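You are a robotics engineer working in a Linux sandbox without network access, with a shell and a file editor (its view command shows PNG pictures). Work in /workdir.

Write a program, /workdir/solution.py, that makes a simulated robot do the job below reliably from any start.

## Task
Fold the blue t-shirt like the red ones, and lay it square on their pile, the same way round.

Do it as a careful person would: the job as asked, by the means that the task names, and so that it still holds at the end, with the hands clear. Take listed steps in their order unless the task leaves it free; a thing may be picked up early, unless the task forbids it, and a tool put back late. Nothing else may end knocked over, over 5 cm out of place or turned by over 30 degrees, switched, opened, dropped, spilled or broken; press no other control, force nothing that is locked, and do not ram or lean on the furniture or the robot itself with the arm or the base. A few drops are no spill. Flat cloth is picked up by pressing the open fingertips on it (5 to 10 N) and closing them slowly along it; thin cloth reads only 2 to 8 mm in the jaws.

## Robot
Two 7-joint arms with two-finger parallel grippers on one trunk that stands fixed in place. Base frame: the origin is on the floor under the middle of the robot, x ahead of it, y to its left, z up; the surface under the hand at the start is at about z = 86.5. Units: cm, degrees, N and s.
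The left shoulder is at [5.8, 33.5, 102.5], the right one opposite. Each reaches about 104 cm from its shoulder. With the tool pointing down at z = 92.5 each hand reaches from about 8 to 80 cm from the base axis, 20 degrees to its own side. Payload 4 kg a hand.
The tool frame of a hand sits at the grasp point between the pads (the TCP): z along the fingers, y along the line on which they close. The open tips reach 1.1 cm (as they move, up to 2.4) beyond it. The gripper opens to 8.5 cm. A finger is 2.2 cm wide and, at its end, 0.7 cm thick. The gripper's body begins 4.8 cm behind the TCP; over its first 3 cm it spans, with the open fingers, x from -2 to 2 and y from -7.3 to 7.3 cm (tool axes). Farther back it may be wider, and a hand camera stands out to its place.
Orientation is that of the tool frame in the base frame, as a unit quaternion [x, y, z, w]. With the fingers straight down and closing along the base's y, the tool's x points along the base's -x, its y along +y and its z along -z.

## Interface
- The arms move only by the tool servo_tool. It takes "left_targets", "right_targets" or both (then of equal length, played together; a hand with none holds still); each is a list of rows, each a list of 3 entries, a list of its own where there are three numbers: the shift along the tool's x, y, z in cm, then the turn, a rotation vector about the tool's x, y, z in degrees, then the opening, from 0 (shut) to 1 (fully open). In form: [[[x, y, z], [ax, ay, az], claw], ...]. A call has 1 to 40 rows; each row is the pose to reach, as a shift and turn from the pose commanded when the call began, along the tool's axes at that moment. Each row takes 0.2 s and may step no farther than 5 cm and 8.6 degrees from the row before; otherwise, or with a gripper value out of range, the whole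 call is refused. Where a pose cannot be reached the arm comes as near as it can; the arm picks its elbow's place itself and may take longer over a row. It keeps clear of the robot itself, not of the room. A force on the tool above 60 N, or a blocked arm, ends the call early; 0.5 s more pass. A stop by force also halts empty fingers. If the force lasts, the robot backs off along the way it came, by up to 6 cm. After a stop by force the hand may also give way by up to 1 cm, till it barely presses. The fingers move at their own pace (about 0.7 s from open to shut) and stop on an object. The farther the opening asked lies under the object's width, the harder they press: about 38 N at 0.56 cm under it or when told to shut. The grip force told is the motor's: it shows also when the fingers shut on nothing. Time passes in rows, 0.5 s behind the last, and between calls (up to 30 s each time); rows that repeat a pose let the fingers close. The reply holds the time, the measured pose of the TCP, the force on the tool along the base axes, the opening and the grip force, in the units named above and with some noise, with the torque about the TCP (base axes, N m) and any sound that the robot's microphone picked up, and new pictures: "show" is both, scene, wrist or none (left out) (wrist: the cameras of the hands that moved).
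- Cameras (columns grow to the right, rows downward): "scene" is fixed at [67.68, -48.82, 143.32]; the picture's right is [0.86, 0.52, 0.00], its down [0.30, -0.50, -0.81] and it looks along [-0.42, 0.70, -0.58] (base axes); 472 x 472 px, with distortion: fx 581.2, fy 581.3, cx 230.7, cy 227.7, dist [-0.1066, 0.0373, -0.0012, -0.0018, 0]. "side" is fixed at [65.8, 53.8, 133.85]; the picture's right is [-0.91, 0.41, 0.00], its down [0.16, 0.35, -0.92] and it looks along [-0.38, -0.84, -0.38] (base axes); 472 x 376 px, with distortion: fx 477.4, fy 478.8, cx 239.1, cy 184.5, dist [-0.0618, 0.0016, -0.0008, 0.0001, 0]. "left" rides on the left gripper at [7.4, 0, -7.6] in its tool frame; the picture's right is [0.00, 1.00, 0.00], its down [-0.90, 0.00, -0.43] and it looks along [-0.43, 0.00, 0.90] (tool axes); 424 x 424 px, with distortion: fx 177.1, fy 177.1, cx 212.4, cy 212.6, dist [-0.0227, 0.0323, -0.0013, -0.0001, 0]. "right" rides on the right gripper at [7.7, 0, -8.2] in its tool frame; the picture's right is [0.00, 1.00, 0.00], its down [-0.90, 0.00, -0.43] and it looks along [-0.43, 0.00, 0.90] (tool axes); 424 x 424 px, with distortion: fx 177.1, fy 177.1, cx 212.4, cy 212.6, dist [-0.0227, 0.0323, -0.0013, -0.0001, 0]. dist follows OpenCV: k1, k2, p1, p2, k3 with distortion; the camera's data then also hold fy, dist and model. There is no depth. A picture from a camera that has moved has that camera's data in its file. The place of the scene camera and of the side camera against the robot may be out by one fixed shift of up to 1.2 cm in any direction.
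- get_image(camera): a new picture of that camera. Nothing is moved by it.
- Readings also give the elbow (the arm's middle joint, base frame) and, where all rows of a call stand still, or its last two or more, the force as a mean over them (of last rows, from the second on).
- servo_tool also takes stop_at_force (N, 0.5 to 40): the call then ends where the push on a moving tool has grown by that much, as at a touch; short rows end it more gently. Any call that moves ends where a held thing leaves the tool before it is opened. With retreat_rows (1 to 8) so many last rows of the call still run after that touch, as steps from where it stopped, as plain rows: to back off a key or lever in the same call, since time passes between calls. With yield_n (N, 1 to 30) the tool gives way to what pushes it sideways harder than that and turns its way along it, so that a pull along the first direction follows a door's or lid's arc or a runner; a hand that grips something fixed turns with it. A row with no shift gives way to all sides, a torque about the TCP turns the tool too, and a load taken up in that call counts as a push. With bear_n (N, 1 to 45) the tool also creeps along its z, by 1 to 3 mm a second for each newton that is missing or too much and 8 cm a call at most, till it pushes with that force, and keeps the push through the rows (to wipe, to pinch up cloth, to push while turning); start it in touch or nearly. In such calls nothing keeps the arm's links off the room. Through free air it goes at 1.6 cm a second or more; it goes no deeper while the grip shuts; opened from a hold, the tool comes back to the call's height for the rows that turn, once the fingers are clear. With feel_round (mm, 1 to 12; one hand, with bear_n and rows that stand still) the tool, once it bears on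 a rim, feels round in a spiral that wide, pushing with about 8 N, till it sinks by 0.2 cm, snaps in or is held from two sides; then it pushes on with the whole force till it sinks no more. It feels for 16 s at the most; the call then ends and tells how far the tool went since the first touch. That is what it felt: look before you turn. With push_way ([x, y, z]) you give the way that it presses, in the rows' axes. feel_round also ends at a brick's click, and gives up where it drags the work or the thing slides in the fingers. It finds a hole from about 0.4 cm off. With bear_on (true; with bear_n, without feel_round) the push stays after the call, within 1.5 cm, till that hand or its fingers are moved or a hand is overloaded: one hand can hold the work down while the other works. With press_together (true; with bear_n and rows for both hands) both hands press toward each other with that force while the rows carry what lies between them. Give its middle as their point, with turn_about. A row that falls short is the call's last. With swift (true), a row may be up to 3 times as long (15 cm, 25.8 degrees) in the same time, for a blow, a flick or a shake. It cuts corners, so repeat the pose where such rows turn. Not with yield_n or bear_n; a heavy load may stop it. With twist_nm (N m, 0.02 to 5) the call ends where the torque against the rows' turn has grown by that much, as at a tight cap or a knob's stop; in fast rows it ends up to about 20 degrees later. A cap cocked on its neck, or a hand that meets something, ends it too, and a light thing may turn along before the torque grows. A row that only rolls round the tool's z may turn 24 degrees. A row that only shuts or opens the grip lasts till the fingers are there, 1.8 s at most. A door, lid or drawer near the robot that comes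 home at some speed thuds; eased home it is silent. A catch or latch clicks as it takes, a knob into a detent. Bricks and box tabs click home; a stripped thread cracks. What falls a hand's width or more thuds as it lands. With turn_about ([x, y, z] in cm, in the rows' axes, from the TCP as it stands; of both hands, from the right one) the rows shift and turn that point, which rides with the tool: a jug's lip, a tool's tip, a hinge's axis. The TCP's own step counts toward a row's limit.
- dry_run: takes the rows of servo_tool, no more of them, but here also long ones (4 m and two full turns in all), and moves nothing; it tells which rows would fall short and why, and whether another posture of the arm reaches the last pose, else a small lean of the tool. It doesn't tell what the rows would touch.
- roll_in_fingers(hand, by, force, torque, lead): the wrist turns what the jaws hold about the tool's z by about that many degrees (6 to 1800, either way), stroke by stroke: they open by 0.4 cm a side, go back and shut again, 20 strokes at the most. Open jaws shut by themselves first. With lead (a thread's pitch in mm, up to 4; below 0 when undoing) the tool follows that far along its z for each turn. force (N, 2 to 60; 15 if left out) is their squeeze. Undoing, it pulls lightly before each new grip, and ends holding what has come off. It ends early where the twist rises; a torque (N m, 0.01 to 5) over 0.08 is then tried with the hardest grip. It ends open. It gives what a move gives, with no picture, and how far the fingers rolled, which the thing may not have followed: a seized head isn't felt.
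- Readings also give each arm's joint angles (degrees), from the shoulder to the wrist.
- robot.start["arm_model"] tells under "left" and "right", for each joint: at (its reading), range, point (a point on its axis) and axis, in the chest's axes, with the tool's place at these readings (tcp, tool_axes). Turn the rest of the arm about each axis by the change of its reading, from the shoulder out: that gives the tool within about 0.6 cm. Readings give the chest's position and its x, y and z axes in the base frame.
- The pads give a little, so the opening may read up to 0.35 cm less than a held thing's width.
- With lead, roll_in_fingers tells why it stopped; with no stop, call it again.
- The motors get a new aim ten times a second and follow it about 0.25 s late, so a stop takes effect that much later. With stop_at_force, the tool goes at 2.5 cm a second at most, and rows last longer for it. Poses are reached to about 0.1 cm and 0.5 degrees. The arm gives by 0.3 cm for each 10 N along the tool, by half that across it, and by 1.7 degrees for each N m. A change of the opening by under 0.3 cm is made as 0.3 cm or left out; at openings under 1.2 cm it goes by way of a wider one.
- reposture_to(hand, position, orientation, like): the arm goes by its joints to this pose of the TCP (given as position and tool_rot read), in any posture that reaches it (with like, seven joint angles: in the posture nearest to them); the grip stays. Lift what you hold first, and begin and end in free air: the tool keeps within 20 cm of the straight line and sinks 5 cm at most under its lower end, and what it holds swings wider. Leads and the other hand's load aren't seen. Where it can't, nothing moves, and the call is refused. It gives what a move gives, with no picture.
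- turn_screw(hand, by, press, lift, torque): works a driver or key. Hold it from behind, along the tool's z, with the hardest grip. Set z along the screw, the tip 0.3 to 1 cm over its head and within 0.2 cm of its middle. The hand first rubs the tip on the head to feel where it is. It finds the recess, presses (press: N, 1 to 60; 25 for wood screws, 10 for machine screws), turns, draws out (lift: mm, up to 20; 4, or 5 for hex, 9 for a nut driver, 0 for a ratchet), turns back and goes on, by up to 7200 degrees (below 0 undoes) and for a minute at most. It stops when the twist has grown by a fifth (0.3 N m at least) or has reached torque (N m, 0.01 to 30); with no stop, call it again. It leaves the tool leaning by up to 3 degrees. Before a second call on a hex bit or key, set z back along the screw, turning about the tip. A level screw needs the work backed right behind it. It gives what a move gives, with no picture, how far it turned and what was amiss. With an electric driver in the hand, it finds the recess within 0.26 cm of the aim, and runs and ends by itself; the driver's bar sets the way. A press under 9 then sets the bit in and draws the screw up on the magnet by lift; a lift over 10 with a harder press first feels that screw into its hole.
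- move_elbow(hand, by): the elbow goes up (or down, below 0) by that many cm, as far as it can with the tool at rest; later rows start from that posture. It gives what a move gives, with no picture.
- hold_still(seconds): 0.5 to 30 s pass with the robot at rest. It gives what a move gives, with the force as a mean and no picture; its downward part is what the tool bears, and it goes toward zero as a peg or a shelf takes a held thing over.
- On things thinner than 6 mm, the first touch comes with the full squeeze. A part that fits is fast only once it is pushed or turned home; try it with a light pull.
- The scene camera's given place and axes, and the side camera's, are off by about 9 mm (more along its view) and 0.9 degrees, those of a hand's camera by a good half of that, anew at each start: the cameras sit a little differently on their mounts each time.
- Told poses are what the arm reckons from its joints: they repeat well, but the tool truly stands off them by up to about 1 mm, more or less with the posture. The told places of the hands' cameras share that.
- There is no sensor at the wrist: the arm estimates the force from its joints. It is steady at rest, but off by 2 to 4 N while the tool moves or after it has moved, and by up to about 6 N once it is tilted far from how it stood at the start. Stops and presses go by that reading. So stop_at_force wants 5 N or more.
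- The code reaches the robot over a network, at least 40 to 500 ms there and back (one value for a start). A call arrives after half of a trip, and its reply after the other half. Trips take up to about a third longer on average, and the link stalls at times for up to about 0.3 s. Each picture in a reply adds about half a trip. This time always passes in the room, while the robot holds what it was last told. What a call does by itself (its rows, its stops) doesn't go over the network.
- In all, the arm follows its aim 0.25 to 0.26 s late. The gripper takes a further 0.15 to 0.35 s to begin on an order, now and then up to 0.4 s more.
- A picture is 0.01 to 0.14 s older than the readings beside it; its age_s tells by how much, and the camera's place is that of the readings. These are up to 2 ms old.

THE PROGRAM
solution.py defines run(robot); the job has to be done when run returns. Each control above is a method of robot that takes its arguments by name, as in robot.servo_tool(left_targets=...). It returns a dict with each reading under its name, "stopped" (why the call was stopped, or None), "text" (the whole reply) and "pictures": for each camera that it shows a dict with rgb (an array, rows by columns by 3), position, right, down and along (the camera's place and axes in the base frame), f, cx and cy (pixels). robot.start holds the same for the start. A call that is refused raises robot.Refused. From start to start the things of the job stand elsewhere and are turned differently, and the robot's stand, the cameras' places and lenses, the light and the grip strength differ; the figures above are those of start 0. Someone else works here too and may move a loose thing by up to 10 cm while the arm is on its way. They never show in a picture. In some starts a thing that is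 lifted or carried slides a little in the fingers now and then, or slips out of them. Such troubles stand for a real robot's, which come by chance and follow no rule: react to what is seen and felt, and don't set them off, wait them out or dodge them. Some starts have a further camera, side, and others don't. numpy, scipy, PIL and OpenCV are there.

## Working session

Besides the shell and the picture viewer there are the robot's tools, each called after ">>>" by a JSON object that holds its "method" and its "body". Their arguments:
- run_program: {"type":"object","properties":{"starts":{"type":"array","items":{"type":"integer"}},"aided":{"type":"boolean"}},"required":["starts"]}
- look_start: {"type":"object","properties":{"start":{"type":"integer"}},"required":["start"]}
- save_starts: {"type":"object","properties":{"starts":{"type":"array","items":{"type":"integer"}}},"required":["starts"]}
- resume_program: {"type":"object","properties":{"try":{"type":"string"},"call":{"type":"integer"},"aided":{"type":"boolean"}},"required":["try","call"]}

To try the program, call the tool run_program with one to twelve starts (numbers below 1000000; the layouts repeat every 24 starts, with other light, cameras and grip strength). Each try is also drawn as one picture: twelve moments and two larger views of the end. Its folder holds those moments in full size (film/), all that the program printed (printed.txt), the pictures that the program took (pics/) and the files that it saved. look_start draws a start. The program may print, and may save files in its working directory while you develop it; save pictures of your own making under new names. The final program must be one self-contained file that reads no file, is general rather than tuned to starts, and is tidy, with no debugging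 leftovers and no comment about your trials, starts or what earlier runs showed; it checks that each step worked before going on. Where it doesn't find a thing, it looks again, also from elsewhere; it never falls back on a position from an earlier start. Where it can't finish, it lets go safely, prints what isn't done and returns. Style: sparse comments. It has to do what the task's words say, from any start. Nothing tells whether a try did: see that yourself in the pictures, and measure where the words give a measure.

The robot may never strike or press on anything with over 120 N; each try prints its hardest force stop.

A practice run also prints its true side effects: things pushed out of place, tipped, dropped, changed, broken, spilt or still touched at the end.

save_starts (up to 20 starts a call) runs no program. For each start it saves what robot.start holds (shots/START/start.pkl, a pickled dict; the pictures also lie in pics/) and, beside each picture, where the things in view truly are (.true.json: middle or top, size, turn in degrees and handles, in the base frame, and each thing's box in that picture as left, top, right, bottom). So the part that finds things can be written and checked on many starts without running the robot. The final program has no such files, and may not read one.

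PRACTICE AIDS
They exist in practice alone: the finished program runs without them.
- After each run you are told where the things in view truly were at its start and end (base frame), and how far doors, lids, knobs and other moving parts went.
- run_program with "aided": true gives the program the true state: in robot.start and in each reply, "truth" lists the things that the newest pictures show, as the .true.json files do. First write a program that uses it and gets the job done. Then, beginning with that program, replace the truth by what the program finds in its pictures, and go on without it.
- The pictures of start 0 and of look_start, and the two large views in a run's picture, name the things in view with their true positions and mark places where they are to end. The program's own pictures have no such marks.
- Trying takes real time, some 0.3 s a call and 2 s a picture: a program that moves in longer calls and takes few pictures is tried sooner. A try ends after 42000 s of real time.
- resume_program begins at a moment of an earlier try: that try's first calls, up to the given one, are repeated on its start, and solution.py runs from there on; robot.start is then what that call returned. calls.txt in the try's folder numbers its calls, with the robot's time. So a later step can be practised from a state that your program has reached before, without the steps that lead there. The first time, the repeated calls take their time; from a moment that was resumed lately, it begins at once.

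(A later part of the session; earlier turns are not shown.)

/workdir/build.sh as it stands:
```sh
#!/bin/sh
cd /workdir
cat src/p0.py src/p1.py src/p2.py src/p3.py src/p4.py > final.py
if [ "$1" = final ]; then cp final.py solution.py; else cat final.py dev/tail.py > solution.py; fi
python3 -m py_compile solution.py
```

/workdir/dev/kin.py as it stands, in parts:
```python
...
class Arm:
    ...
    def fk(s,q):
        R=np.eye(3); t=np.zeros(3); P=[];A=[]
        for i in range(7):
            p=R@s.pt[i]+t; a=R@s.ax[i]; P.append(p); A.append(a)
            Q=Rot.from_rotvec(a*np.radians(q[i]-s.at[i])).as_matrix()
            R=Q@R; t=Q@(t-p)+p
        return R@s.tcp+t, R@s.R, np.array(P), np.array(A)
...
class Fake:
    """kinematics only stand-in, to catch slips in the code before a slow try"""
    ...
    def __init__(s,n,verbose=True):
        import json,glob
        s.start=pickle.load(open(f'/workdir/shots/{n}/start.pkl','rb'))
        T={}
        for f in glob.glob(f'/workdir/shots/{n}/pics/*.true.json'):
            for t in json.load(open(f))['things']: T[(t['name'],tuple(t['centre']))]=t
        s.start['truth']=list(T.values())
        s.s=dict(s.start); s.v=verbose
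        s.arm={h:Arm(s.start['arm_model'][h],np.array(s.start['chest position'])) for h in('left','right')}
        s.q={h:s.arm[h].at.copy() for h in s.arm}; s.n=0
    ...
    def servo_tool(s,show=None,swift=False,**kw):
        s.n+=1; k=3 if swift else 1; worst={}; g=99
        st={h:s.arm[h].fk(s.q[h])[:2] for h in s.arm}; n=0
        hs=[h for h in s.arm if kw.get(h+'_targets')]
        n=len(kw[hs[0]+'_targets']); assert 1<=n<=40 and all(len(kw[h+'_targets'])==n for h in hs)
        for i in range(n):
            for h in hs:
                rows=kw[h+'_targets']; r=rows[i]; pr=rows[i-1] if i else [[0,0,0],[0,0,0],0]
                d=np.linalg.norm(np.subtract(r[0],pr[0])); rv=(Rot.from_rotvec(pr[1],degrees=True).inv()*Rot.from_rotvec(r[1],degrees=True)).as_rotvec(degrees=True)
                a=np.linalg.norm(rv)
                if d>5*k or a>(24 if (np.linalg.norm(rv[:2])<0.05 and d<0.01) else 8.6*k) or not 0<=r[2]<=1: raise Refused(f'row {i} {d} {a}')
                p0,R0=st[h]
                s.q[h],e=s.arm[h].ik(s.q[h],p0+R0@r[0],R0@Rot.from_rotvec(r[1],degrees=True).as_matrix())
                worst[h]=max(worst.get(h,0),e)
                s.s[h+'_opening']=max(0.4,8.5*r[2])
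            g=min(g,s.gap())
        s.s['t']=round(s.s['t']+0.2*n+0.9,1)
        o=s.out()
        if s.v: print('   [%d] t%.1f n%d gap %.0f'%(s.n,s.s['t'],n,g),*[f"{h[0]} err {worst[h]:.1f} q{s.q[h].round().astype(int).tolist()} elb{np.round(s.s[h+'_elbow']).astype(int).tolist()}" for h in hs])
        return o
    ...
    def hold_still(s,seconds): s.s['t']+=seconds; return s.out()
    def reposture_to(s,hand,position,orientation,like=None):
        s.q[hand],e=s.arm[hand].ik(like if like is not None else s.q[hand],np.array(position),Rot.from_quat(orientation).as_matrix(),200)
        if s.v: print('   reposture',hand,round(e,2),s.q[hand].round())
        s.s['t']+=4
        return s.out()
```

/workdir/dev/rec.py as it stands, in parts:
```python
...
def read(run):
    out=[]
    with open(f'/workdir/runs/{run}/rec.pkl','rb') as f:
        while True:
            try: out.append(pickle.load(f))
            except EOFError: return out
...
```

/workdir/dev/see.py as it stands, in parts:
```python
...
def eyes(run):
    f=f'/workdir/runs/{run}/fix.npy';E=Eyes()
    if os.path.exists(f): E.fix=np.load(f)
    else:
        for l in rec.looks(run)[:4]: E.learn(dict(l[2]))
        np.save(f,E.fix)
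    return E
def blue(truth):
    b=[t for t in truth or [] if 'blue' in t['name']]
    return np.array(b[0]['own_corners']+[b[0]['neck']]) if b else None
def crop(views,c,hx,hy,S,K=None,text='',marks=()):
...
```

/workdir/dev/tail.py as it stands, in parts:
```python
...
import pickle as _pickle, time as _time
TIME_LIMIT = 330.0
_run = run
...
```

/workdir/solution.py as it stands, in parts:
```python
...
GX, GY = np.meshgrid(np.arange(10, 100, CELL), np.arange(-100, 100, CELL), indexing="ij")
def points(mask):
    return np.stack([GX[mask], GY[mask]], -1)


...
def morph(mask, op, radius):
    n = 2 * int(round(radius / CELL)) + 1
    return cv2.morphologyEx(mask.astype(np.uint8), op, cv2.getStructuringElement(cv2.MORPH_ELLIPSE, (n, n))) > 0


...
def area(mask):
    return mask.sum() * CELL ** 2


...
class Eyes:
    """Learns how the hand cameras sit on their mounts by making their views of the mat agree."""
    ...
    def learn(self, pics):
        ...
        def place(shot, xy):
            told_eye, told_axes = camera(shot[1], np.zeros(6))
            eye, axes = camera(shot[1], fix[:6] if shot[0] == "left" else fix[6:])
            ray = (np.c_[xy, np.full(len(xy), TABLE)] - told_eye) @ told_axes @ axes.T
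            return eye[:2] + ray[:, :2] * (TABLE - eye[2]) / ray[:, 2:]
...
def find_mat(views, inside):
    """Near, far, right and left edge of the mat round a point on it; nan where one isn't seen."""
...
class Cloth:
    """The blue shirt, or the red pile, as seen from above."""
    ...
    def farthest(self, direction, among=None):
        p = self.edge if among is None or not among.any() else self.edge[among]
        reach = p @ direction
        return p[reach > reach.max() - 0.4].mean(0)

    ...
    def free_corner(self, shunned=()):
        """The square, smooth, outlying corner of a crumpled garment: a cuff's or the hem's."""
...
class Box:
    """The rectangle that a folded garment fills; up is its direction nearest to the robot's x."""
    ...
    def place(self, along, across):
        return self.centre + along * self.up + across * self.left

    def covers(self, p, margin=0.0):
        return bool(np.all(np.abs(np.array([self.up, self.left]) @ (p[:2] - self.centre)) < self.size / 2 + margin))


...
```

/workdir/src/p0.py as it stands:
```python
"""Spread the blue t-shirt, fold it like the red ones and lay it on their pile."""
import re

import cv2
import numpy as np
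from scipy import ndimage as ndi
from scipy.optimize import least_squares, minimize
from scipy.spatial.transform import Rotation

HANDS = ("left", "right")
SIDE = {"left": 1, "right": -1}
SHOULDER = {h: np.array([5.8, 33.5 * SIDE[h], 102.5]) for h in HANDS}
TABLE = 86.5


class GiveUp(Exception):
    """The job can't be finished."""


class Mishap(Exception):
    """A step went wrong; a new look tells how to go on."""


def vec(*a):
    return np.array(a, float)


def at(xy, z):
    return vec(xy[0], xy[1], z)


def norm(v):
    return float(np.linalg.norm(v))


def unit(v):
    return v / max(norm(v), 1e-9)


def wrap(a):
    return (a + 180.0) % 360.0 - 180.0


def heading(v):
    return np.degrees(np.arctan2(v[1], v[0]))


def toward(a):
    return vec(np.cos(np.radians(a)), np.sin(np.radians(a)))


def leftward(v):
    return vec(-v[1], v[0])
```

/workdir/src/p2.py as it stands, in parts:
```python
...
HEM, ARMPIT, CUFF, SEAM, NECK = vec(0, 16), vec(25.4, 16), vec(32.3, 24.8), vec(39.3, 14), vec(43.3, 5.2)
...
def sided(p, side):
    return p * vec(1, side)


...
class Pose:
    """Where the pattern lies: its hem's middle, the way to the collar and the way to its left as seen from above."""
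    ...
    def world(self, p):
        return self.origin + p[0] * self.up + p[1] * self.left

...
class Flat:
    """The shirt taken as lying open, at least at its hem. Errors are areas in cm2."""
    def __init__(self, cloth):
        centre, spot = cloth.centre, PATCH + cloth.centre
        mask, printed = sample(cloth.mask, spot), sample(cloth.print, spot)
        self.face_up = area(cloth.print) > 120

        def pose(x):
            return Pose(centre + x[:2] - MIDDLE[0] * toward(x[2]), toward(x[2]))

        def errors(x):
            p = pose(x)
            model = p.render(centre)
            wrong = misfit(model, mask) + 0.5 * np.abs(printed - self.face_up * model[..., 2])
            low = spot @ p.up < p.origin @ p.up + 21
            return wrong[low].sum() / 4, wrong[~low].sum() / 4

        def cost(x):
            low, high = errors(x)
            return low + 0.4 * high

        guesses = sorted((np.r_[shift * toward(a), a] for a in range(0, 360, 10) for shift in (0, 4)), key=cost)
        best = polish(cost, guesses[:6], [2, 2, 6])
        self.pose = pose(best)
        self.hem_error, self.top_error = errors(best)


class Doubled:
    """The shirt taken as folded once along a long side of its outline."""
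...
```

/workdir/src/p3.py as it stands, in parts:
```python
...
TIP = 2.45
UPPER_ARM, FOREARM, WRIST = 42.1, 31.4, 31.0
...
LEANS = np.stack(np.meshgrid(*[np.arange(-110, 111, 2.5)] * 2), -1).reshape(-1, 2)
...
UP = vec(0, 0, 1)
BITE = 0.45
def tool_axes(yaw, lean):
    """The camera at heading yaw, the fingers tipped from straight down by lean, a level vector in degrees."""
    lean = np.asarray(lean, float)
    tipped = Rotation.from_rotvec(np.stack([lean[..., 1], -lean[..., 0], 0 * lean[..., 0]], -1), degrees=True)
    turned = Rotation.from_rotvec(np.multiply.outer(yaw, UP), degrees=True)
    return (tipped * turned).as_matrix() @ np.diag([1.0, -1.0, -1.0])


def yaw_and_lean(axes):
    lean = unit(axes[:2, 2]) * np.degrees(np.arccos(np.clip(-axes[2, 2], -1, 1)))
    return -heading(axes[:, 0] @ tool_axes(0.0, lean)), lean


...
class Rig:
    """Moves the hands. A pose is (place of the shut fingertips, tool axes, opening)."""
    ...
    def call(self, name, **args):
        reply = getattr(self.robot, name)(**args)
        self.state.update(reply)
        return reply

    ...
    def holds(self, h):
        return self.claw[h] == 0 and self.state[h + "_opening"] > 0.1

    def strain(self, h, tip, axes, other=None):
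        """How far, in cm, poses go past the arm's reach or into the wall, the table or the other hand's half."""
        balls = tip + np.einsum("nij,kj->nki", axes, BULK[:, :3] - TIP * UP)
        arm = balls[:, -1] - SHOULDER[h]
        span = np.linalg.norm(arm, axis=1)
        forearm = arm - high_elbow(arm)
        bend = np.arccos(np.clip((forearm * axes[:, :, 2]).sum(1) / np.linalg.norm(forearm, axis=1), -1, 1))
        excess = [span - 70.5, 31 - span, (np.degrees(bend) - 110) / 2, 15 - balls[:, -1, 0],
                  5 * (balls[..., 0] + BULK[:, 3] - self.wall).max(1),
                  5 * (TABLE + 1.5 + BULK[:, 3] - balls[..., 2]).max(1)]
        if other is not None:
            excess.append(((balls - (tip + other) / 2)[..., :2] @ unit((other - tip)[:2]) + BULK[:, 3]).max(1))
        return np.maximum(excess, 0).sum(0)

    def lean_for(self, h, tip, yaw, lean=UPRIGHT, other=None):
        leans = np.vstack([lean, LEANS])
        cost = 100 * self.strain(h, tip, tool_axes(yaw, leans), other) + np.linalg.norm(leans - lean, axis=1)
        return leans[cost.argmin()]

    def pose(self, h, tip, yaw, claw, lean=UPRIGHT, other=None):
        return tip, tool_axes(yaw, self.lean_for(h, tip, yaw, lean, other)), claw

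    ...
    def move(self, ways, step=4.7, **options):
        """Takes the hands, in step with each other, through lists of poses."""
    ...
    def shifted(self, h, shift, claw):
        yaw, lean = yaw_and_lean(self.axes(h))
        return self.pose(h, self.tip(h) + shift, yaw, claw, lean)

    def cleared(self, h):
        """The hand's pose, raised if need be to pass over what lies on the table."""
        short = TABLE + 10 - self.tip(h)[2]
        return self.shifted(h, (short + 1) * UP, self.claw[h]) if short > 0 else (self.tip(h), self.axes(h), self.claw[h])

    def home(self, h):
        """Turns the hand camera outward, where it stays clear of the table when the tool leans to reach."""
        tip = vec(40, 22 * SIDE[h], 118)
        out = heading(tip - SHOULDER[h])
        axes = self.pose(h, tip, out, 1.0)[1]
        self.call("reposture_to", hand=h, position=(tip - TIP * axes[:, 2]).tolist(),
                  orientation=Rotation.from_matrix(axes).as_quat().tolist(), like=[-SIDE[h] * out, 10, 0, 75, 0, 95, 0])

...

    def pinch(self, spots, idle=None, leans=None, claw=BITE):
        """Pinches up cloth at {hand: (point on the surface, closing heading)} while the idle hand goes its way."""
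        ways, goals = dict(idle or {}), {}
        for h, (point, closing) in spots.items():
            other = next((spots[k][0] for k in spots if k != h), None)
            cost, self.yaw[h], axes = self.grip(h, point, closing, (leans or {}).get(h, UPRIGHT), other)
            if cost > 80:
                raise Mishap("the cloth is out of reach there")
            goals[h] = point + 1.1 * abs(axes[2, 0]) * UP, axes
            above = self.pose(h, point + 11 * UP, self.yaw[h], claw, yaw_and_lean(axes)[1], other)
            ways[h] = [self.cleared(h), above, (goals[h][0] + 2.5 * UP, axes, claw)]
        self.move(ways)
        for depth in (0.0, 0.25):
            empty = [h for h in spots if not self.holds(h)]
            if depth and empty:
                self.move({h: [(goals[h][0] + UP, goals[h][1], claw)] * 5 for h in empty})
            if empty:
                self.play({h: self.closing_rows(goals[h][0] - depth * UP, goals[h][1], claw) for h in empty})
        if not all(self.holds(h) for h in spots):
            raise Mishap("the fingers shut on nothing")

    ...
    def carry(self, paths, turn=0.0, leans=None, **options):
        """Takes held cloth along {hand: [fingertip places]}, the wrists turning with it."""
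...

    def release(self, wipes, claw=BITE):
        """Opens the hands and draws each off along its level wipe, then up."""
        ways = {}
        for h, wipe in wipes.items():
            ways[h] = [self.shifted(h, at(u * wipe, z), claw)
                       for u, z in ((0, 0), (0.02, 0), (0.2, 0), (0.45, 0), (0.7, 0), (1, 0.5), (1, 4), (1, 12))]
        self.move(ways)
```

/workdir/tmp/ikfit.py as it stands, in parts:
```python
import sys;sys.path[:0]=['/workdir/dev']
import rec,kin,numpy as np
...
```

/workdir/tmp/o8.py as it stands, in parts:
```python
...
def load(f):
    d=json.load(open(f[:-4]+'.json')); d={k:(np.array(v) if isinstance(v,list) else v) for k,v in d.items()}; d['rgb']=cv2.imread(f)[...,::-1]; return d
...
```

View /workdir/tmp/a.png

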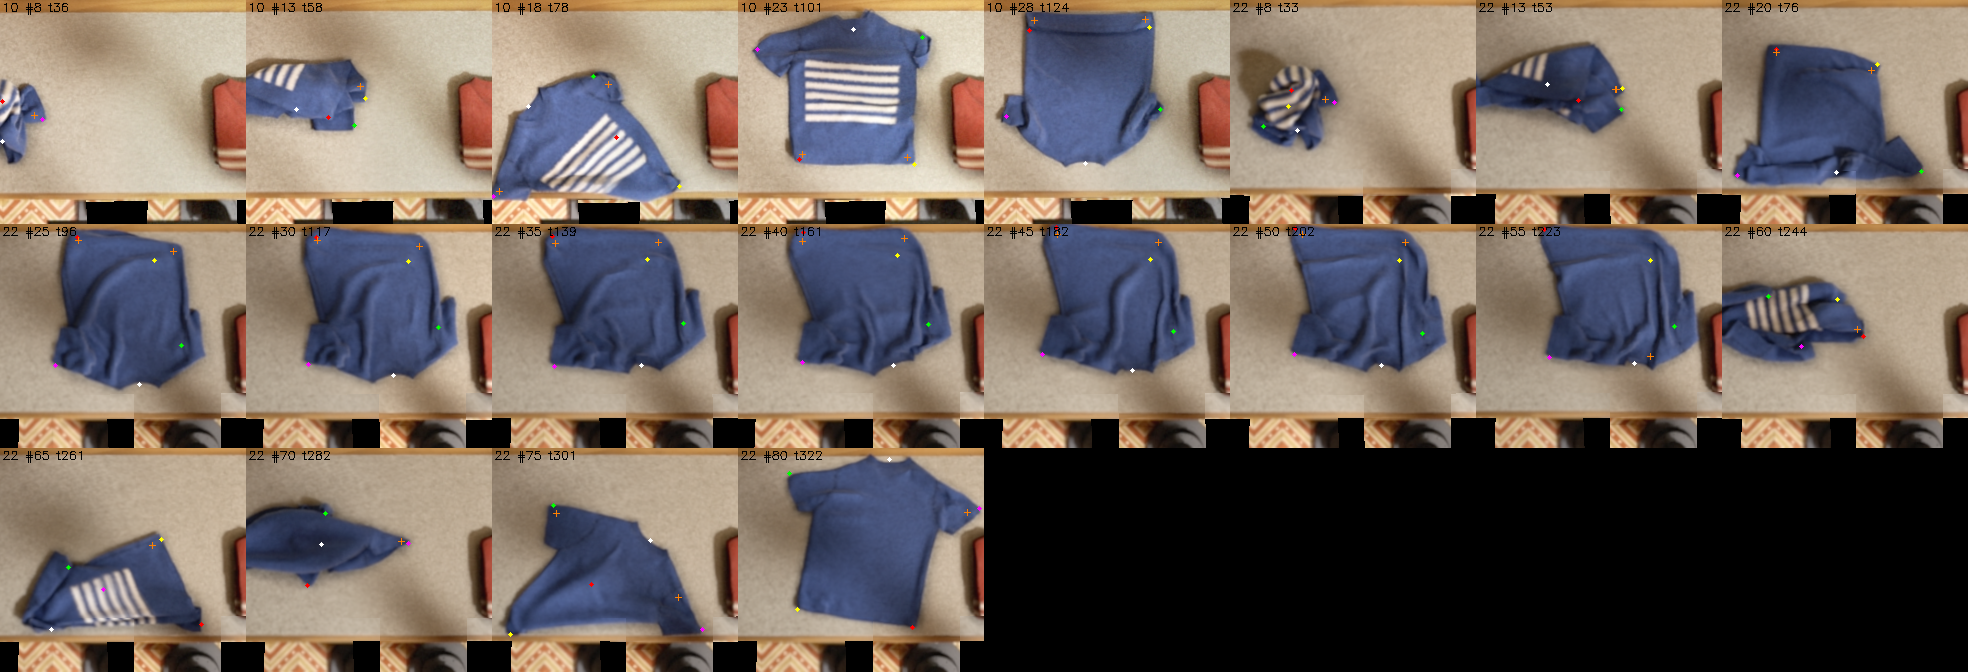

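```bash
cd /workdir; cp -r src tmp/src_011; python3 - <<'E'
import re
p='src/p3.py';s=open(p).read()
s=s.replace("excess = [span - 70.5, 31 - span,","excess = [span - 71.5, 35 - span,")
a=s.index("    def home(self, h):");b=s.index("    def pinch(self")
s=s[:a]+'''    def reposture(self, h, tip, axes):
        """Goes to a pose with the elbow straight above the line from shoulder to wrist."""
        out = heading(tip - (TIP + WRIST) * axes[:, 2] - SHOULDER[h])
        self.call("reposture_to", hand=h, position=(tip - TIP * axes[:, 2]).tolist(),
                  orientation=Rotation.from_matrix(axes).as_quat().tolist(), like=[-SIDE[h] * out, 10, 0, 75, 0, 95, 0])

    def home(self, h):
        """Turns the hand camera outward, where it stays clear of the table when the tool leans to reach."""
        tip = vec(40, 22 * SIDE[h], 118)
        self.reposture(h, *self.pose(h, tip, heading(tip - SHOULDER[h]), 1.0)[:2])

    def untwist(self):
        """Undoes the roll that the upper arms gather from move to move; it would swing the elbows out."""
        for h in HANDS:
            if abs(self.state[h + "_joint angles"][2]) > 20 and self.tip(h)[2] > TABLE + 20 and not self.holds(h):
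                with contextlib.suppress(self.robot.Refused):
                    self.reposture(h, self.tip(h), self.axes(h))

'''+s[b:]
s=s.replace('''        ways, goals = dict(idle or {}), {}
''','''        self.untwist()
        ways, goals = dict(idle or {}), {}
''')
a=s.index("    def release(self")
s=s[:a]+'''    def release(self, wipes, claw=BITE):
        """Opens the hands and draws each off along its level wipe, then up."""
        ways = {}
        for h, wipe in wipes.items():
            ways[h] = [self.shifted(h, at(u * wipe, z), claw)
                       for u, z in ((0, 0), (0.02, 0), (0.2, 0), (0.45, 0), (0.7, 0), (1, 0.5), (1, 4), (1, 12))]
        self.move(ways)

    def back_off(self, hands, claw=0.35):
        """Opens the hands and draws each back along its fingers, then up."""
        self.move({h: [self.shifted(h, z * UP - back * self.axes(h)[:, 2], claw)
                       for back, z in ((0, 0), (0, 0), (0.2, 0), (3, 1), (3, 9))] for h in hands})
'''
open(p,'w').write(s)
p='src/p0.py';s=open(p).read()
s=s.replace("import re\n","import contextlib\nimport re\n")
open(p,'w').write(s)
p='dev/kin.py';s=open(p).read()
s=s.replace("if _<2:\n                g=","if False:\n                g=")
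s=s.replace("            g=min(g,s.gap())\n","            g=min(g,s.gap()); s.ey=max(getattr(s,'ey',0),s.arm['left'].fk(s.q['left'])[2][3,1]); s.qm=np.maximum(getattr(s,'qm',0),np.abs([s.q[h] for h in s.arm]).max(0))\n")
open(p,'w').write(s)
E
cat > src/p4.py <<'E'


# ---------------------------------------------------------------- the job

AHEAD, LEFT = vec(1, 0), vec(0, 1)
TIME_LIMIT = 1200.0
TUNE = {"hem_close": 90.0, "hem_line": 0.7}


class Job:
    def __init__(self, robot):
        self.rig, self.eyes = Rig(robot), Eyes()
        self.near = self.far = self.left_edge = self.middle = self.pile = self.pile_top = None

    def note(self, text):
        print(f"{self.rig.state['t']:6.1f} s  {text}")

    # ---- looking

    def photograph(self, tips, yaw=0.0, tilt=15.0, idle=None):
        rig, ways = self.rig, dict(idle or {})
        for h, tip in tips.items():
            ways[h] = [rig.cleared(h), rig.pose(h, tip, SIDE[h] * yaw, 1.0, tilt * AHEAD)]
        pictures = rig.move(ways, show="wrist")["pictures"]
        return [(h, pictures[h]) for h in tips]

    def look_over(self, centre, gap=14.0, height=37.0, yaw=0.0):
        return self.photograph({h: vec(centre[0] - 16, SIDE[h] * max(SIDE[h] * centre[1] + gap, -8), TABLE + height)
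                                for h in HANDS}, yaw)

    def aside(self, busy, places):
        """The way for the other hand, clear of the places where the busy one will go."""
        rig, h = self.rig, HANDS[busy == "left"]
        y = SIDE[h] * np.clip(max(SIDE[h] * p[1] for p in places) + 36, 20, 75)
        return {h: [rig.cleared(h), rig.pose(h, vec(39, min(y, self.left_edge + 12), TABLE + 30), 0.0, rig.claw[h])]}

    def on_table(self):
        return (GX > self.near - 6) & (GX < self.far + 6)

    def look(self, height=0.5):
        for shift in (0, -25, -50):
            shots = self.look_over(self.middle + shift * LEFT)
            cloth = Cloth(self.eyes.views(shots, TABLE + height), within=self.on_table())
            if cloth.found:
                return cloth
        raise GiveUp("the blue t-shirt is not to be seen on the table")

    def survey(self):
        rig = self.rig
        shots = [(h, rig.state["pictures"][h]) for h in HANDS]
        self.eyes.learn(dict(shots))
        for h in HANDS:
            rig.home(h)
        for centre, gap in ((vec(60, 2), 24), (vec(66, 12), 20), (vec(52, -12), 22)):
            shots += self.look_over(centre, gap, 40)
            self.eyes.learn(dict(shots[-2:]))
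            views = self.eyes.views(shots, TABLE)
            cloth = Cloth(views[2:])
            if cloth.found:
                self.near, self.far, _, self.left_edge = find_mat(views, cloth.centre)
                if np.isfinite(self.near + self.far + self.left_edge):
                    break
        else:
            raise GiveUp("the blue t-shirt or the mat under it is not to be seen")
        rig.wall = self.far + 6.5
        self.middle = vec((self.near + self.far) / 2, np.clip(0, self.left_edge - 43, self.left_edge - 33))
        for height, yaw in ((27, 70), (21, -60)):
            self.eyes.learn(dict(self.look_over(self.middle + 15 * AHEAD, 22, height, yaw)))
        self.find_pile(shots)

    def look_down_on(self, point):
        """Two pictures by the right hand, from over the near and the far end of a folded shirt."""
        return [shot for dx, tilt in ((-9, 18), (-1, -5)) for shot in self.photograph(
            {"right": at(point + dx * AHEAD, TABLE + 24)}, tilt=tilt, idle=self.aside("right", [point]))]

    def height_of(self, shots, cloth):
        """The level at which two pictures of a garment's top agree best."""
        core = morph(cloth.mask, cv2.MORPH_ERODE, 2.0)
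        levels, scores = TABLE + np.arange(1, 12.1, 0.5), []
        for z in levels:
            a, b = self.eyes.views(shots, z)
            both = core & a.seen & b.seen
            scores.append(np.corrcoef(a.light[both], b.light[both])[0, 1] if area(both) > 40 else 0.0)
        k = np.clip(np.argmax(scores), 1, len(levels) - 2)
        low, best, high = scores[k - 1:k + 2]
        return levels[k] + 0.25 * np.clip((low - high) / (low - 2 * best + high - 1e-9), -2, 2)

    def find_pile(self, shots=()):
        within = (GX > self.near - 1) & (GX < self.far) & (GY < self.left_edge - 3)
        guess = self.pile.centre if self.pile else None
        for shift in (-25, -45, None):
            if guess is None:
                red = Cloth(self.eyes.views(shots, TABLE + 3), "red", within)
                guess = red.centre if red.found else None
            for _ in range(0 if guess is None else 3):
                shots = self.look_down_on(guess)
                red = Cloth(self.eyes.views(shots, TABLE + 4), "red", within)
                if not red.found:
                    break
                if norm(red.centre - guess) < 3.5:
                    self.pile_top = self.height_of(shots, red)
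                    red = Cloth(self.eyes.views(shots, self.pile_top - 0.5), "red", within)
                    self.pile = Box(red)
                    if red.stripes.any() and (points(red.stripes).mean(0) - red.centre) @ self.pile.up > 0:
                        raise GiveUp("the pile's collars point at the robot, and it can't lay a shirt that way")
                    return
                guess = red.centre
            if shift:
                shots, guess = self.look_over(self.middle + shift * LEFT), None
        raise GiveUp("the pile of red t-shirts is not to be seen")

    # ---- handling cloth

    def surface(self, p, layers=0.0):
        return at(p, (self.pile_top + 0.6 if self.pile.covers(p, 1.5) else TABLE) + layers)

    def pinch_one(self, point, closing, path):
        """Pinches with the hand that reaches the point and the path after it more easily."""
        rig = self.rig

        def effort(h):
            cost, yaw, _ = rig.grip(h, point, closing)
            return cost + np.mean([(norm(rig.lean_for(h, p, yaw)) / 40) ** 2 for p in path])
        h = min(HANDS, key=effort)
        rig.pinch({h: (point, closing)}, self.aside(h, [point, *path]))
        return h

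    def drag_out(self, point, inward):
        """Hangs the shirt from one point and lays it out leftward, so that it lies long."""
        rig, x = self.rig, self.middle[0]
        start = max(self.middle[1] - 28, self.pile.centre[1] + self.pile.size[1] / 2 + 12)
        path = [at(point, TABLE + 22), vec(x - 3, (point[1] + start) / 2, TABLE + 49), vec(x - 3, start, TABLE + 49),
                vec(x, start + 11, TABLE + 42), vec(x, start + 46, TABLE + 6), vec(x, start + 51, TABLE + 1)]
        h = self.pinch_one(self.surface(point), heading(inward), path[2::3])
        rig.carry({h: path}, turn=(90 - rig.yaw[h]) % 180 - 90)
        rig.release({h: 3 * LEFT})

    def stretch_out(self, grips, span, drop):
        """Hangs the shirt taut between two (point, outward) grips and lays it down away from the robot."""
        rig = self.rig
        grips = dict(zip(HANDS, sorted(grips, key=lambda g: -g[0][1])))
        skew = wrap(heading(grips["left"][0] - grips["right"][0]) - 90)
        rig.pinch({h: (self.surface(p), heading(out)) for h, (p, out) in grips.items()})
        line = ((8, drop + 5), (-4, drop + 5), (45 - drop, drop - 3), (37, 4), (41, 0.8))
        paths = {h: [rig.tip(h) + 10 * UP] + [vec(self.near + x, self.middle[1] + SIDE[h] * span / 2, TABLE + z)
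                                              for x, z in line] for h in HANDS}
        rig.carry(paths, turn=-skew)
        rig.release({h: vec(2.5, 2.5 * SIDE[h]) for h in HANDS})

    def fold_over(self, starts, ends, layers, lift, tilt):
        """Turns a flap over along an arc, the fingers tipping with it."""
        rig, paths, leans = self.rig, {}, {}
        angles = np.linspace(0, np.pi, 8)[1:]
        for h in starts:
            a, b = starts[h], ends[h]
            first, rise = yaw_and_lean(rig.axes(h))[1], 0.5 + 0.36 * norm(b - a)
            paths[h] = [at(a + u * (b - a), TABLE + layers + rise * v + lift * u)
                        for u, v in zip((1 - np.cos(angles)) / 2, np.sin(angles))]
            leans[h] = [(1 - u) * first + u * tilt * unit(a - b) for u in angles / np.pi]
        rig.carry(paths, leans=leans, step=3.5)
        rig.back_off(starts)

    def let_go(self):
        """Sets down whatever is held, over the mat, and frees the hands."""
        rig = self.rig
        for _ in range(2):
            with contextlib.suppress(Mishap):
                held = [h for h in HANDS if rig.holds(h)]
                if held and max(rig.tip(h)[2] for h in held) > TABLE + 8:
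                    centre = np.mean([rig.tip(h) for h in held], 0)
                    shift = at(self.middle - centre[:2], 0)
                    rig.carry({h: [at(rig.tip(h) + shift, max(rig.tip(h)[2], TABLE + 12)),
                                   at(rig.tip(h) + shift + 6 * vec(1, 0, 0), TABLE + 8)] for h in held})
            with contextlib.suppress(Mishap):
                rig.move({h: [(rig.tip(h), rig.axes(h), BITE)] * 4 + [(*rig.cleared(h)[:2], BITE)] for h in HANDS})
                return

    @contextlib.contextmanager
    def trying(self):
        try:
            yield
        except Mishap as why:
            self.note(str(why))
            self.let_go()

    # ---- spreading

    def spread(self):
        """Works the shirt until it lies open and face down, its collar toward the robot; returns its pose."""
        last, rounds, shunned = None, 0, []
        while self.rig.state["t"] < TIME_LIMIT:
            cloth = self.look()
            flat = Flat(cloth)
            pose = flat.pose
            self.note(f"area {area(cloth.mask):.0f}, hem error {flat.hem_error:.0f}, top error {flat.top_error:.0f}, "
                      f"face {'up' if flat.face_up else 'down'}, collar at {heading(pose.up):.0f} degrees")
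            smooth = flat.hem_error < 36 + 7 * min(rounds, 2) and flat.top_error < 75 + 20 * min(rounds, 2)
            if smooth and not flat.face_up and pose.up[0] < -0.96 and self.near + 38 < pose.origin[0] < self.far + 1:
                return pose, cloth
            hold = self.choose_hold(cloth, flat, last) if rounds < 3 else None
            with self.trying():
                if hold:
                    self.note(f"laying it out by its {hold[0]}")
                    rounds += hold[0] == "shoulders"
                    self.stretch_out(*hold[1:])
                    last = hold[0]
                else:
                    self.note("hanging it from a corner")
                    corner = cloth.free_corner(shunned)
                    if flat.hem_open:
                        side = -np.sign(pose.left[1])
                        corner = cloth.corner(pose.world(sided(CUFF, side)), side * pose.left, 8)
                    inward = unit(cloth.inward(corner) + unit(cloth.centre - corner))
                    shunned.append(corner)
                    self.drag_out(corner + 3.0 * inward, inward)
                    last, rounds, shunned = "corner", 0, []
        raise GiveUp("the blue t-shirt would not lie open")

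    @staticmethod
    def choose_hold(cloth, flat, last):
        """Name, grips, span and drop of the two-handed hang that opens the shirt further, if there is one."""
        pose = flat.pose
        if flat.hem_open:
            if pose.up[0] * (1 if flat.face_up else -1) < 0.6:
                return None
            if last == "hem" and flat.top_error < 260:
                edge = pose.local(cloth.edge)
                outs = [unit(pose.up + 0.4 * s * pose.left) for s in (1, -1)]
                spots = [cloth.farthest(pose.up, np.abs(edge[:, 1] - 13.3 * s) < 0.5) for s in (1, -1)]
                hold = "shoulders", [(p - 1.5 * out, out) for p, out in zip(spots, outs)], 26.0, 37.5
            else:
                outs = [unit(s * pose.left - pose.up) for s in (1, -1)]
                spots = [cloth.corner(pose.world(sided(HEM, s)), out) for s, out in zip((1, -1), outs)]
                hold = "hem", [(p - 2.0 * out, out) for p, out in zip(spots, outs)], 27.5, 40.0
        elif last == "corner" and np.ptp(cloth.edge[:, 1]) > 38:
            lead = cloth.farthest(LEFT)
            along = unit(lead - cloth.edge[np.linalg.norm(cloth.edge - lead, axis=1).argmax()])
            tail = cloth.farthest(-along)
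            a, b = lead + 2.0 * cloth.inward(lead), tail + 1.4 * cloth.inward(tail, 3.0)
            hold = "ends", [(a, along), (b, tail - b)], min(norm(a - b) + 2, 47.5), 35.5
        elif area(cloth.mask) > 880 and (doubled := Doubled(cloth)).error < 115:
            tips = [cloth.corner(tip, out, 6) for tip, out in doubled.cuffs]
            hold = "sleeves", [(tip + 2.0 * cloth.inward(tip), -cloth.inward(tip)) for tip in tips], 41.5, 35.5
        else:
            return None
        (a, _), (b, _) = hold[1]
        return hold if abs(unit(a - b)[1]) > 0.57 and norm(a - b) > 16 else None

    # ---- folding

    def fold_in(self, pose, point, line):
        """Folds the cloth at a point of the pattern over the lengthwise line at that distance from the middle."""
        a = pose.world(point)
        b = pose.world(vec(point[0], 2 * np.sign(point[1]) * line - point[1]))
        h = self.pinch_one(self.surface(a), heading(pose.left), [at(b, TABLE + 2)])
        self.fold_over({h: a}, {h: b}, 0.0, 1.5, 30)

    def fold_sides(self, pose, cloth, hem_out, wide):
        local, half = pose.local(cloth.edge), self.pile.size[1] / 2
        for side in (-1, 1):
            mine = side * local[:, 1] > 0
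            if hem_out.any():
                if (hem_out & mine).any():
                    corner = pose.local(cloth.farthest(side * pose.left - pose.up, hem_out & mine))
                    self.fold_in(pose, corner + vec(1.8, -0.8 * side), half - TUNE["hem_line"])
            elif (wide & mine).any():
                tip = cloth.farthest(side * pose.left + 0.15 * pose.up, wide & mine)
                point = pose.local(tip + 1.4 * cloth.inward(tip))
                self.fold_in(pose, point, half + 0.2 if abs(point[1]) > half + 4 else half - 1.0)

    def fold_hem(self, pose, cloth):
        local = pose.local(cloth.points)
        hem, top = np.quantile(local[np.abs(local[:, 1]) < 7, 0], 0.01) - 0.4, local[:, 0].max()
        edges = np.quantile(local[local[:, 0] < hem + 6, 1], [0.02, 0.98])
        reach = max((edges[1] - edges[0]) / 2 - 1.6, 7.3 if TUNE["hem_close"] == 90 else 6.4)
        grip, fold = hem + 1.5, top - self.pile.length
        starts = {h: pose.world(vec(grip, edges.mean() - SIDE[h] * reach)) for h in HANDS}
        ends = {h: pose.world(vec(2 * fold - grip - 1.4, -SIDE[h] * reach)) for h in HANDS}
        self.rig.pinch({h: (self.surface(starts[h], 0.15), heading(pose.up) + SIDE[h] * TUNE["hem_close"]) for h in HANDS})
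        self.fold_over(starts, ends, 0.15, 2.5, 22)

    def is_parcel(self, box):
        return np.abs(box.size - self.pile.size).max() < 3.5 and box.fill > 0.85

    def fold(self, pose, cloth):
        """Folds the sides in and the hem up to the collar; returns the parcel's box."""
        half = self.pile.size[1] / 2
        for attempt in range(8):
            local = pose.local(cloth.edge)
            self.note(f"from {local.min(0).round(1)} to {local.max(0).round(1)}")
            if np.ptp(local[:, 0]) < 39:
                if self.is_parcel(Box(cloth)):
                    return Box(cloth)
                break
            hem_out = (local[:, 0] < 8) & (np.abs(local[:, 1]) > half + 2.8)
            wide = np.abs(local[:, 1]) > half + (2.0 if attempt < 4 else 2.6)
            with self.trying():
                if wide.any():
                    self.fold_sides(pose, cloth, hem_out, wide)
                else:
                    self.fold_hem(pose, cloth)
            cloth = self.look(1.0 if wide.any() else 2.0)
        raise Mishap("the folds did not come out")

    # ---- stacking

    def lay_on_pile(self, parcel):
        """Hangs the parcel from its fold and lays it over backward, collar first, which turns its front up."""
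        rig, pile = self.rig, self.pile
        length, reach = parcel.size[0], max(parcel.size[1] / 2 - 2.0, 7.0)
        starts = {h: parcel.place(length / 2 - 1.2, SIDE[h] * reach) for h in HANDS}
        line = ((length - 1, length + 2.5), (length - 4, length - 1.5), (length / 2, length / 2), (3, 4.0), (0, 2.0))
        for short in np.arange(0, 6, 0.5):
            lays = {h: [at(pile.place(x - length / 2 + 2.3 - short, SIDE[h] * reach), self.pile_top + z) for x, z in line]
                    for h in HANDS}
            if all(rig.reaches(h, lays[h][0], -90.0) for h in HANDS):
                break
        leans = {h: rig.lean_for(h, lays[h][-1], -90.0) for h in HANDS}
        rig.pinch({h: (self.surface(starts[h], 0.4), heading(parcel.up)) for h in HANDS}, leans=leans, claw=0.55)
        first = {h: yaw_and_lean(rig.axes(h))[1] for h in HANDS}
        top = lays["left"][0][2]
        lifts = {h: [at(starts[h] - 2 * parcel.up, TABLE + 7), at(starts[h] - 9 * parcel.up, TABLE + 17),
                     at(starts[h] - 13 * parcel.up, top)] for h in HANDS}
        between = {h: [lifts[h][-1] + u * (lays[h][0] - lifts[h][-1]) for u in (0.35, 0.7, 1, 1, 1, 1)] for h in HANDS}
        rig.carry({h: lifts[h] + between[h] for h in HANDS}, wrap(heading(pile.up) - heading(parcel.up)),
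                  {h: [first[h]] * 9 for h in HANDS}, step=3.5)
        rig.carry({h: lays[h][1:] for h in HANDS},
                  leans={h: [first[h] + t * pile.up for t in (0, 10, 20, 25)] for h in HANDS}, step=2.5)
        rig.release({h: -2.0 * pile.up for h in HANDS})

    def stack(self, parcel):
        for _ in range(3):
            self.find_pile()
            with self.trying():
                return self.lay_on_pile(parcel)
            before, parcel = parcel, Box(self.look(2.0))
            if not self.is_parcel(parcel) or norm(parcel.centre - before.centre) > 12:
                break
        raise Mishap("the folded shirt did not get to the pile")

    def nudge(self, outward, edge, by):
        """Pushes the shirt's edge inward with the open fingertips of the right hand, level with the pile's top."""
        rig, z = self.rig, self.pile_top + 1.1
        start, end = at(edge + 3.2 * outward, z), at(edge + (1.1 - by) * outward, z)
        rig.untwist()
        cost, yaw, axes = rig.grip("right", end, heading(outward) + 90)
        way = [rig.cleared("right"), (start + 9 * UP, axes, 1.0)]
        way += [(start + u * (end - start) + 1.3 * axes[:, 2], axes, 1.0) for u in (0, 0.3, 0.5, 0.7, 0.85, 1, 1, 1, 0)]
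        rig.move({"right": way + [(start + 9 * UP, axes, 1.0)]})

    def square_up(self):
        pile = self.pile
        for attempt in range(4):
            shots = self.look_down_on(pile.centre)
            cloth = Cloth(self.eyes.views(shots, self.pile_top + 2.0), within=self.on_table())
            if not cloth.found:
                break
            box = Box(cloth)
            off = np.array([pile.up, pile.left]) @ (box.centre - pile.centre)
            self.note(f"on the pile: size {box.size.round(1)} for {pile.size.round(1)}, off by {off.round(1)}, "
                      f"turned {heading(box.up) - heading(pile.up):.0f}, overhang {box.overhang:.1f}, fill {box.fill:.2f}, "
                      f"top {self.height_of(shots, cloth):.1f}")
            k = np.abs(off).argmax()
            if not self.is_parcel(box) or abs(off[k]) > 7:
                break
            if abs(off[k]) < 0.9 or attempt == 3:
                return
            outward = np.sign(off[k]) * (pile.up, pile.left)[k]
            with self.trying():
                self.nudge(outward, box.centre + box.size[k] / 2 * outward, abs(off[k]) + 0.3)
        raise GiveUp("it does not lie square on the pile")

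    def do(self):
        self.survey()
        self.note(f"mat {self.near:.1f} to {self.far:.1f}, left {self.left_edge:.1f}; pile {self.pile.centre.round(1)} "
                  f"size {self.pile.size.round(1)} top {self.pile_top:.1f} at {heading(self.pile.up):.1f}")
        while self.rig.state["t"] < TIME_LIMIT:
            with self.trying():
                parcel = self.fold(*self.spread())
                self.note(f"parcel {parcel.size.round(1)} at {heading(parcel.up):.0f}, overhang {parcel.overhang:.1f}")
                self.stack(parcel)
                return self.square_up()
        raise GiveUp("time ran out")


def run(robot):
    job = Job(robot)
    try:
        job.do()
    except (GiveUp, Mishap, robot.Refused) as why:
        job.let_go()
        print(f"Not done: the blue t-shirt is not folded on the pile; {why}.")
E
python3 - <<'E'
p='/workdir/src/p2.py';s=open(p).read()
s=s.replace("        self.hem_error, self.top_error = errors(best)\n","        self.hem_error, self.top_error = errors(best)\n        self.hem_open = self.hem_error < 100 and self.top_error < 380\n")
open(p,'w').write(s)
p='/workdir/src/p3.py';s=open(p).read()
s=s.replace("    def pose(self, h, tip, yaw","""    def reaches(self, h, tip, yaw):
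        return self.strain(h, tip, tool_axes(yaw, LEANS[np.linalg.norm(LEANS, axis=1) < 72])).min() == 0

    def pose(self, h, tip, yaw""")
open(p,'w').write(s)
E
cat > dev/fk2.py <<'E'
"""kinematic walk through every motion of the job with made-up cloth places"""
import sys,os; sys.path[:0]=['/workdir','/workdir/dev']
import numpy as np, kin, solution as S
from solution import *
import io,contextlib,re
LAY={0:(35,23,60.5),9:(35,23,50.6),2:(40,28,54.9),22:(40,68,54.5),10:(30,78,47),11:(35,73,50),23:(40,38,54),6:(25,23,40.2),1:(25,73,39.5),15:(25,43,39.4)}
for n in sys.argv[1:]:
    f=kin.Fake(int(n) if os.path.exists(f'/workdir/shots/{n}') else 0)
    T=f.start['truth']; blue=[t for t in T if 'blue' in t['name']][0]
    J=Job(f); R=J.rig
    lay=LAY[int(n)]
    J.near,J.left_edge,px=lay; J.far=J.near+45.8; R.wall=J.far+6.5
    J.middle=vec(J.near+22.9,np.clip(0,J.left_edge-43,J.left_edge-33)); mx,my=J.middle
    def box(c,size):
        b=Box.__new__(Box); b.centre=c; b.size=size; b.length=22.5; b.up=vec(1,0); b.left=vec(0,1); return b
    J.pile=box(vec(px,J.left_edge-82),vec(21.3,18.1)); J.pile_top=90.1
    pose=Pose(vec(J.near+43,my),vec(-1,0))
    class C: points=np.array([pose.world(vec(a,b)) for a in np.arange(0,43.3,.5) for b in np.arange(-8.6,8.7,.5)])
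    look=('look',lambda:J.look_over(J.middle));pile=('pile',lambda:J.look_down_on(J.pile.centre));y0=max(my-28,J.left_edge-61)
    pc=J.pile.centre
    steps=[('home',lambda:[R.home(h) for h in HANDS]),('wide',lambda:J.look_over(vec(60,2),24,40)),
     ('cal',lambda:[J.look_over(J.middle+15*AHEAD,22,a,b) for a,b in((27,70),(21,-60))]),pile,look,
     ('drag',lambda:J.drag_out(vec(*blue['own_corners'][3][:2]),vec(0,1))),look,
     ('ends',lambda:J.stretch_out([(vec(mx,y0+51),LEFT),(vec(mx+3,y0+9),LEFT)],45,35.5)),look,
     ('SS',lambda:J.stretch_out([(vec(J.near+40,my+22),LEFT),(vec(J.near+14,my-11),toward(30))],41.5,35.5)),look,
     ('HH',lambda:J.stretch_out([(vec(J.near+8,my+14.5),toward(135)),(vec(J.near+8,my-14.5),toward(45))],27.5,40)),look,
     ('SH',lambda:J.stretch_out([(vec(J.near+5,my+12.7),toward(158)),(vec(J.near+5,my-12.7),toward(-158))],26,37.5)),look,
     ('hems',lambda:[J.fold_in(pose,vec(1.8,15.2*s),8.4) for s in(-1,1)]),look,
     ('sleeves',lambda:[J.fold_in(pose,vec(33,19*s),9.3) for s in(-1,1)]),look,
     ('hem',lambda:J.fold_hem(pose,C)),look,pile,
     ('stack',lambda:J.lay_on_pile(box(vec(J.near+10.5,my),vec(19.8,18.9)))),pile,
     ('nudge',lambda:[J.nudge(o,pc+e*o,2) for o,e in((-AHEAD,12.5),(LEFT,11),(-LEFT,11))]),pile]
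    print('==',n,lay)
    for name,fn in steps:
        o=io.StringIO();f.ey=0;f.qm=0
        with contextlib.redirect_stdout(o):
            try: fn()
            except Mishap as e: print('MISHAP',e)
        t=o.getvalue(); errs=[float(x) for x in re.findall(r'err ([\d.]+)',t)] or [0]; gap=[int(x) for x in re.findall(r'gap (\d+)',t)] or [99]
        if os.environ.get('V')==name: print(t)
        m=J.left_edge+18.4-f.ey;q=np.array(f.qm*np.ones(7))
        bad=(f" err{max(errs):.1f}" if max(errs)>0.3 else "")+(f" gap{min(gap)}" if min(gap)<15 else "")+(f" shelf{m:.0f}" if m<5 else "")+''.join(f" q{i+1}={q[i]:.0f}" for i,l in ((0,100),(2,60),(5,114),(6,160)) if q[i]>l)+(' '+t[t.index('MISHAP'):].strip() if 'MISHAP' in t else '')+' R'*t.count('reposture')
        print(f"{name}{'['+bad.strip()+']' if bad else ''}",end=' ',flush=True)
    print(' t',f.s['t'])
E
./build.sh; ls shots | tr '\n' ' '; (python3 dev/fk2.py 0 9 2 6 > tmp/k1.txt 2>&1 & python3 dev/fk2.py 22 10 1 15 > tmp/k2.txt 2>&1; wait); cat tmp/k1.txt tmp/k2.txt
```

```text
0 1 10 11 12 13 14 15 16 17 18 19 2 20 21 22 23 3 4 5 6 7 8 9 == 0 (35, 23, 60.5)
home[R R] wide cal pile look drag look ends look SS look HH[R] look SH look hems[R] look sleeves[R R] look hem look pile stack[R R] pile[q3=63] nudge[err1.1 R] pile  t 270.4
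== 9 (35, 23, 50.6)
home[R R] wide cal pile look drag look ends look SS look HH[R] look SH look hems look sleeves[R R] look hem look pile stack[R R] pile nudge[R R] pile  t 270.0
== 2 (40, 28, 54.9)
home[R R] wide cal pile look drag look ends look SS look HH look SH look hems look sleeves[R] look hem look pile stack[R] pile nudge[R R] pile  t 258.6
== 6 (25, 23, 40.2)
home[R R] wide cal pile look drag[R] look ends[err0.8 shelf2] look SS[err0.6 shelf2 q6=114] look HH[err1.6 R] look SH[R] look hems[q3=69 R] look sleeves[R] look hem look pile[q1=104 q3=116] stack[gap12 q7=173 R R] pile[gap13 q7=165] nudge[R R] pile  t 281.6
== 22 (40, 68, 54.5)
home[R R] wide cal pile look drag look ends look SS look HH look SH look hems look sleeves look hem[R] look pile stack pile nudge[R] pile  t 252.2
== 10 (30, 78, 47)
home[R R] wide cal pile look drag look ends look SS look HH look SH look hems look sleeves look hem[R] look pile stack[q7=167 R] pile[q3=66] nudge[R R] pile  t 258.8
== 1 (25, 73, 39.5)
home[R R] wide cal pile look drag look ends look SS look HH[err0.7 q6=115 R] look SH[q6=114 R] look hems[R] look sleeves[R] look hem[gap14] look pile stack[q7=173 R] pile[q1=108 q3=111 q7=165] nudge[R R] pile  t 271.0
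== 15 (25, 43, 39.4)
home[R R] wide cal pile look drag look ends look SS look HH look SH look hems[R R] look sleeves[R] look hem look pile stack[q7=167 R R] pile[q3=65] nudge[R R] pile  t 275.2
```

```bash
cd /workdir; python3 - <<'E'
p='src/p4.py';s=open(p).read()
s=s.replace("for dx, tilt in ((-9, 18), (-1, -5))","for dx, tilt in ((-10, 5), (0, -5))")
s=s.replace("""[vec(self.near + x, self.middle[1] + SIDE[h] * span / 2, TABLE + z)
                                              for x, z in line]""","""[vec(max(self.near, 28) + x, self.middle[1] + SIDE[h] * span / 2, TABLE + z)
                                              for x, z in line]""")
s=s.replace("""[at(starts[h] - 2 * parcel.up, TABLE + 7), at(starts[h] - 9 * parcel.up, TABLE + 17),
                     at(starts[h] - 13 * parcel.up, top)]""","""[at(starts[h] - parcel.up, TABLE + 7), at(starts[h] - 5 * parcel.up, TABLE + 17),
                     at(starts[h] - 7 * parcel.up, top)]""")
open(p,'w').write(s)
p='dev/tail.py';s=open(p).read()
s=s.replace("TIME_LIMIT = 330.0","TIME_LIMIT = 230.0")
s=s.replace("""def run(robot):
""","""VARIANTS = {54.0: dict(hem_close=90.0), 42.4: dict(hem_close=45.0), 59.3: dict(hem_close=45.0, hem_line=1.4)}


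def run(robot):
    for t in robot.start.get("truth", []):
        if "blue" in t["name"]:
            TUNE.update(VARIANTS.get(t["centre"][0], {}))
    print(TUNE)
""")
open(p,'w').write(s)
E
python3 - <<'E'
import json,glob
for n in range(24):
    for f in glob.glob(f'/workdir/shots/{n}/pics/*.true.json'):
        b=[t for t in json.load(open(f))['things'] if 'blue' in t['name']]
        if b: print(n,b[0]['centre'][:2],end='; '); break
E
./build.sh; (python3 dev/fk2.py 0 6 > tmp/k1.txt 2>&1 & python3 dev/fk2.py 1 15 > tmp/k2.txt 2>&1; wait); cat tmp/k1.txt tmp/k2.txt
```

```text
0 [54.0, -6.5]; 1 [47.8, 44.2]; 2 [59.3, 6.6]; 3 [48.2, 3.1]; 4 [45.0, 52.6]; 5 [40.7, 21.2]; 6 [42.4, -5.9]; 7 [58.6, 7.2]; 8 [56.5, 1.7]; 9 [51.3, -3.5]; 10 [48.5, 58.7]; 11 [48.7, 50.3]; 12 [58.8, 6.4]; 13 [46.3, -6.3]; 14 [44.3, 50.5]; 15 [41.1, 13.5]; 16 [52.7, 58.3]; 17 [50.6, 26.4]; 18 [57.6, -4.8]; 19 [54.8, -5.8]; 20 [53.8, -7.1]; 21 [55.0, 2.4]; 22 [60.2, 38.3]; 23 [52.6, 17.4]; == 0 (35, 23, 60.5)
home[R R] wide cal pile look drag look ends look SS look HH[R] look SH look hems[R] look sleeves[R R] look hem look pile stack[R R] pile[q3=66] nudge[err1.1 R] pile  t 270.6
== 6 (25, 23, 40.2)
home[R R] wide cal pile look drag[R] look ends[shelf3] look SS[shelf3] look HH[R] look SH[R] look hems[R R] look sleeves[R] look hem look pile[q3=71] stack[gap12 q7=170 R R] pile[gap14 q7=163] nudge[R R] pile  t 286.6
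== 1 (25, 73, 39.5)
home[R R] wide cal pile look drag look ends look SS look HH[R] look SH look[q3=68] hems[R R] look sleeves look hem[gap14 R] look pile stack[q7=173 R] pile[q3=78 q7=165] nudge[R R] pile  t 271.4
== 15 (25, 43, 39.4)
home[R R] wide cal pile look drag look ends look SS look HH look SH[R] look hems[R R] look sleeves[R] look hem look pile stack[q7=166 R R] pile[q3=64] nudge[R R] pile  t 279.6
```

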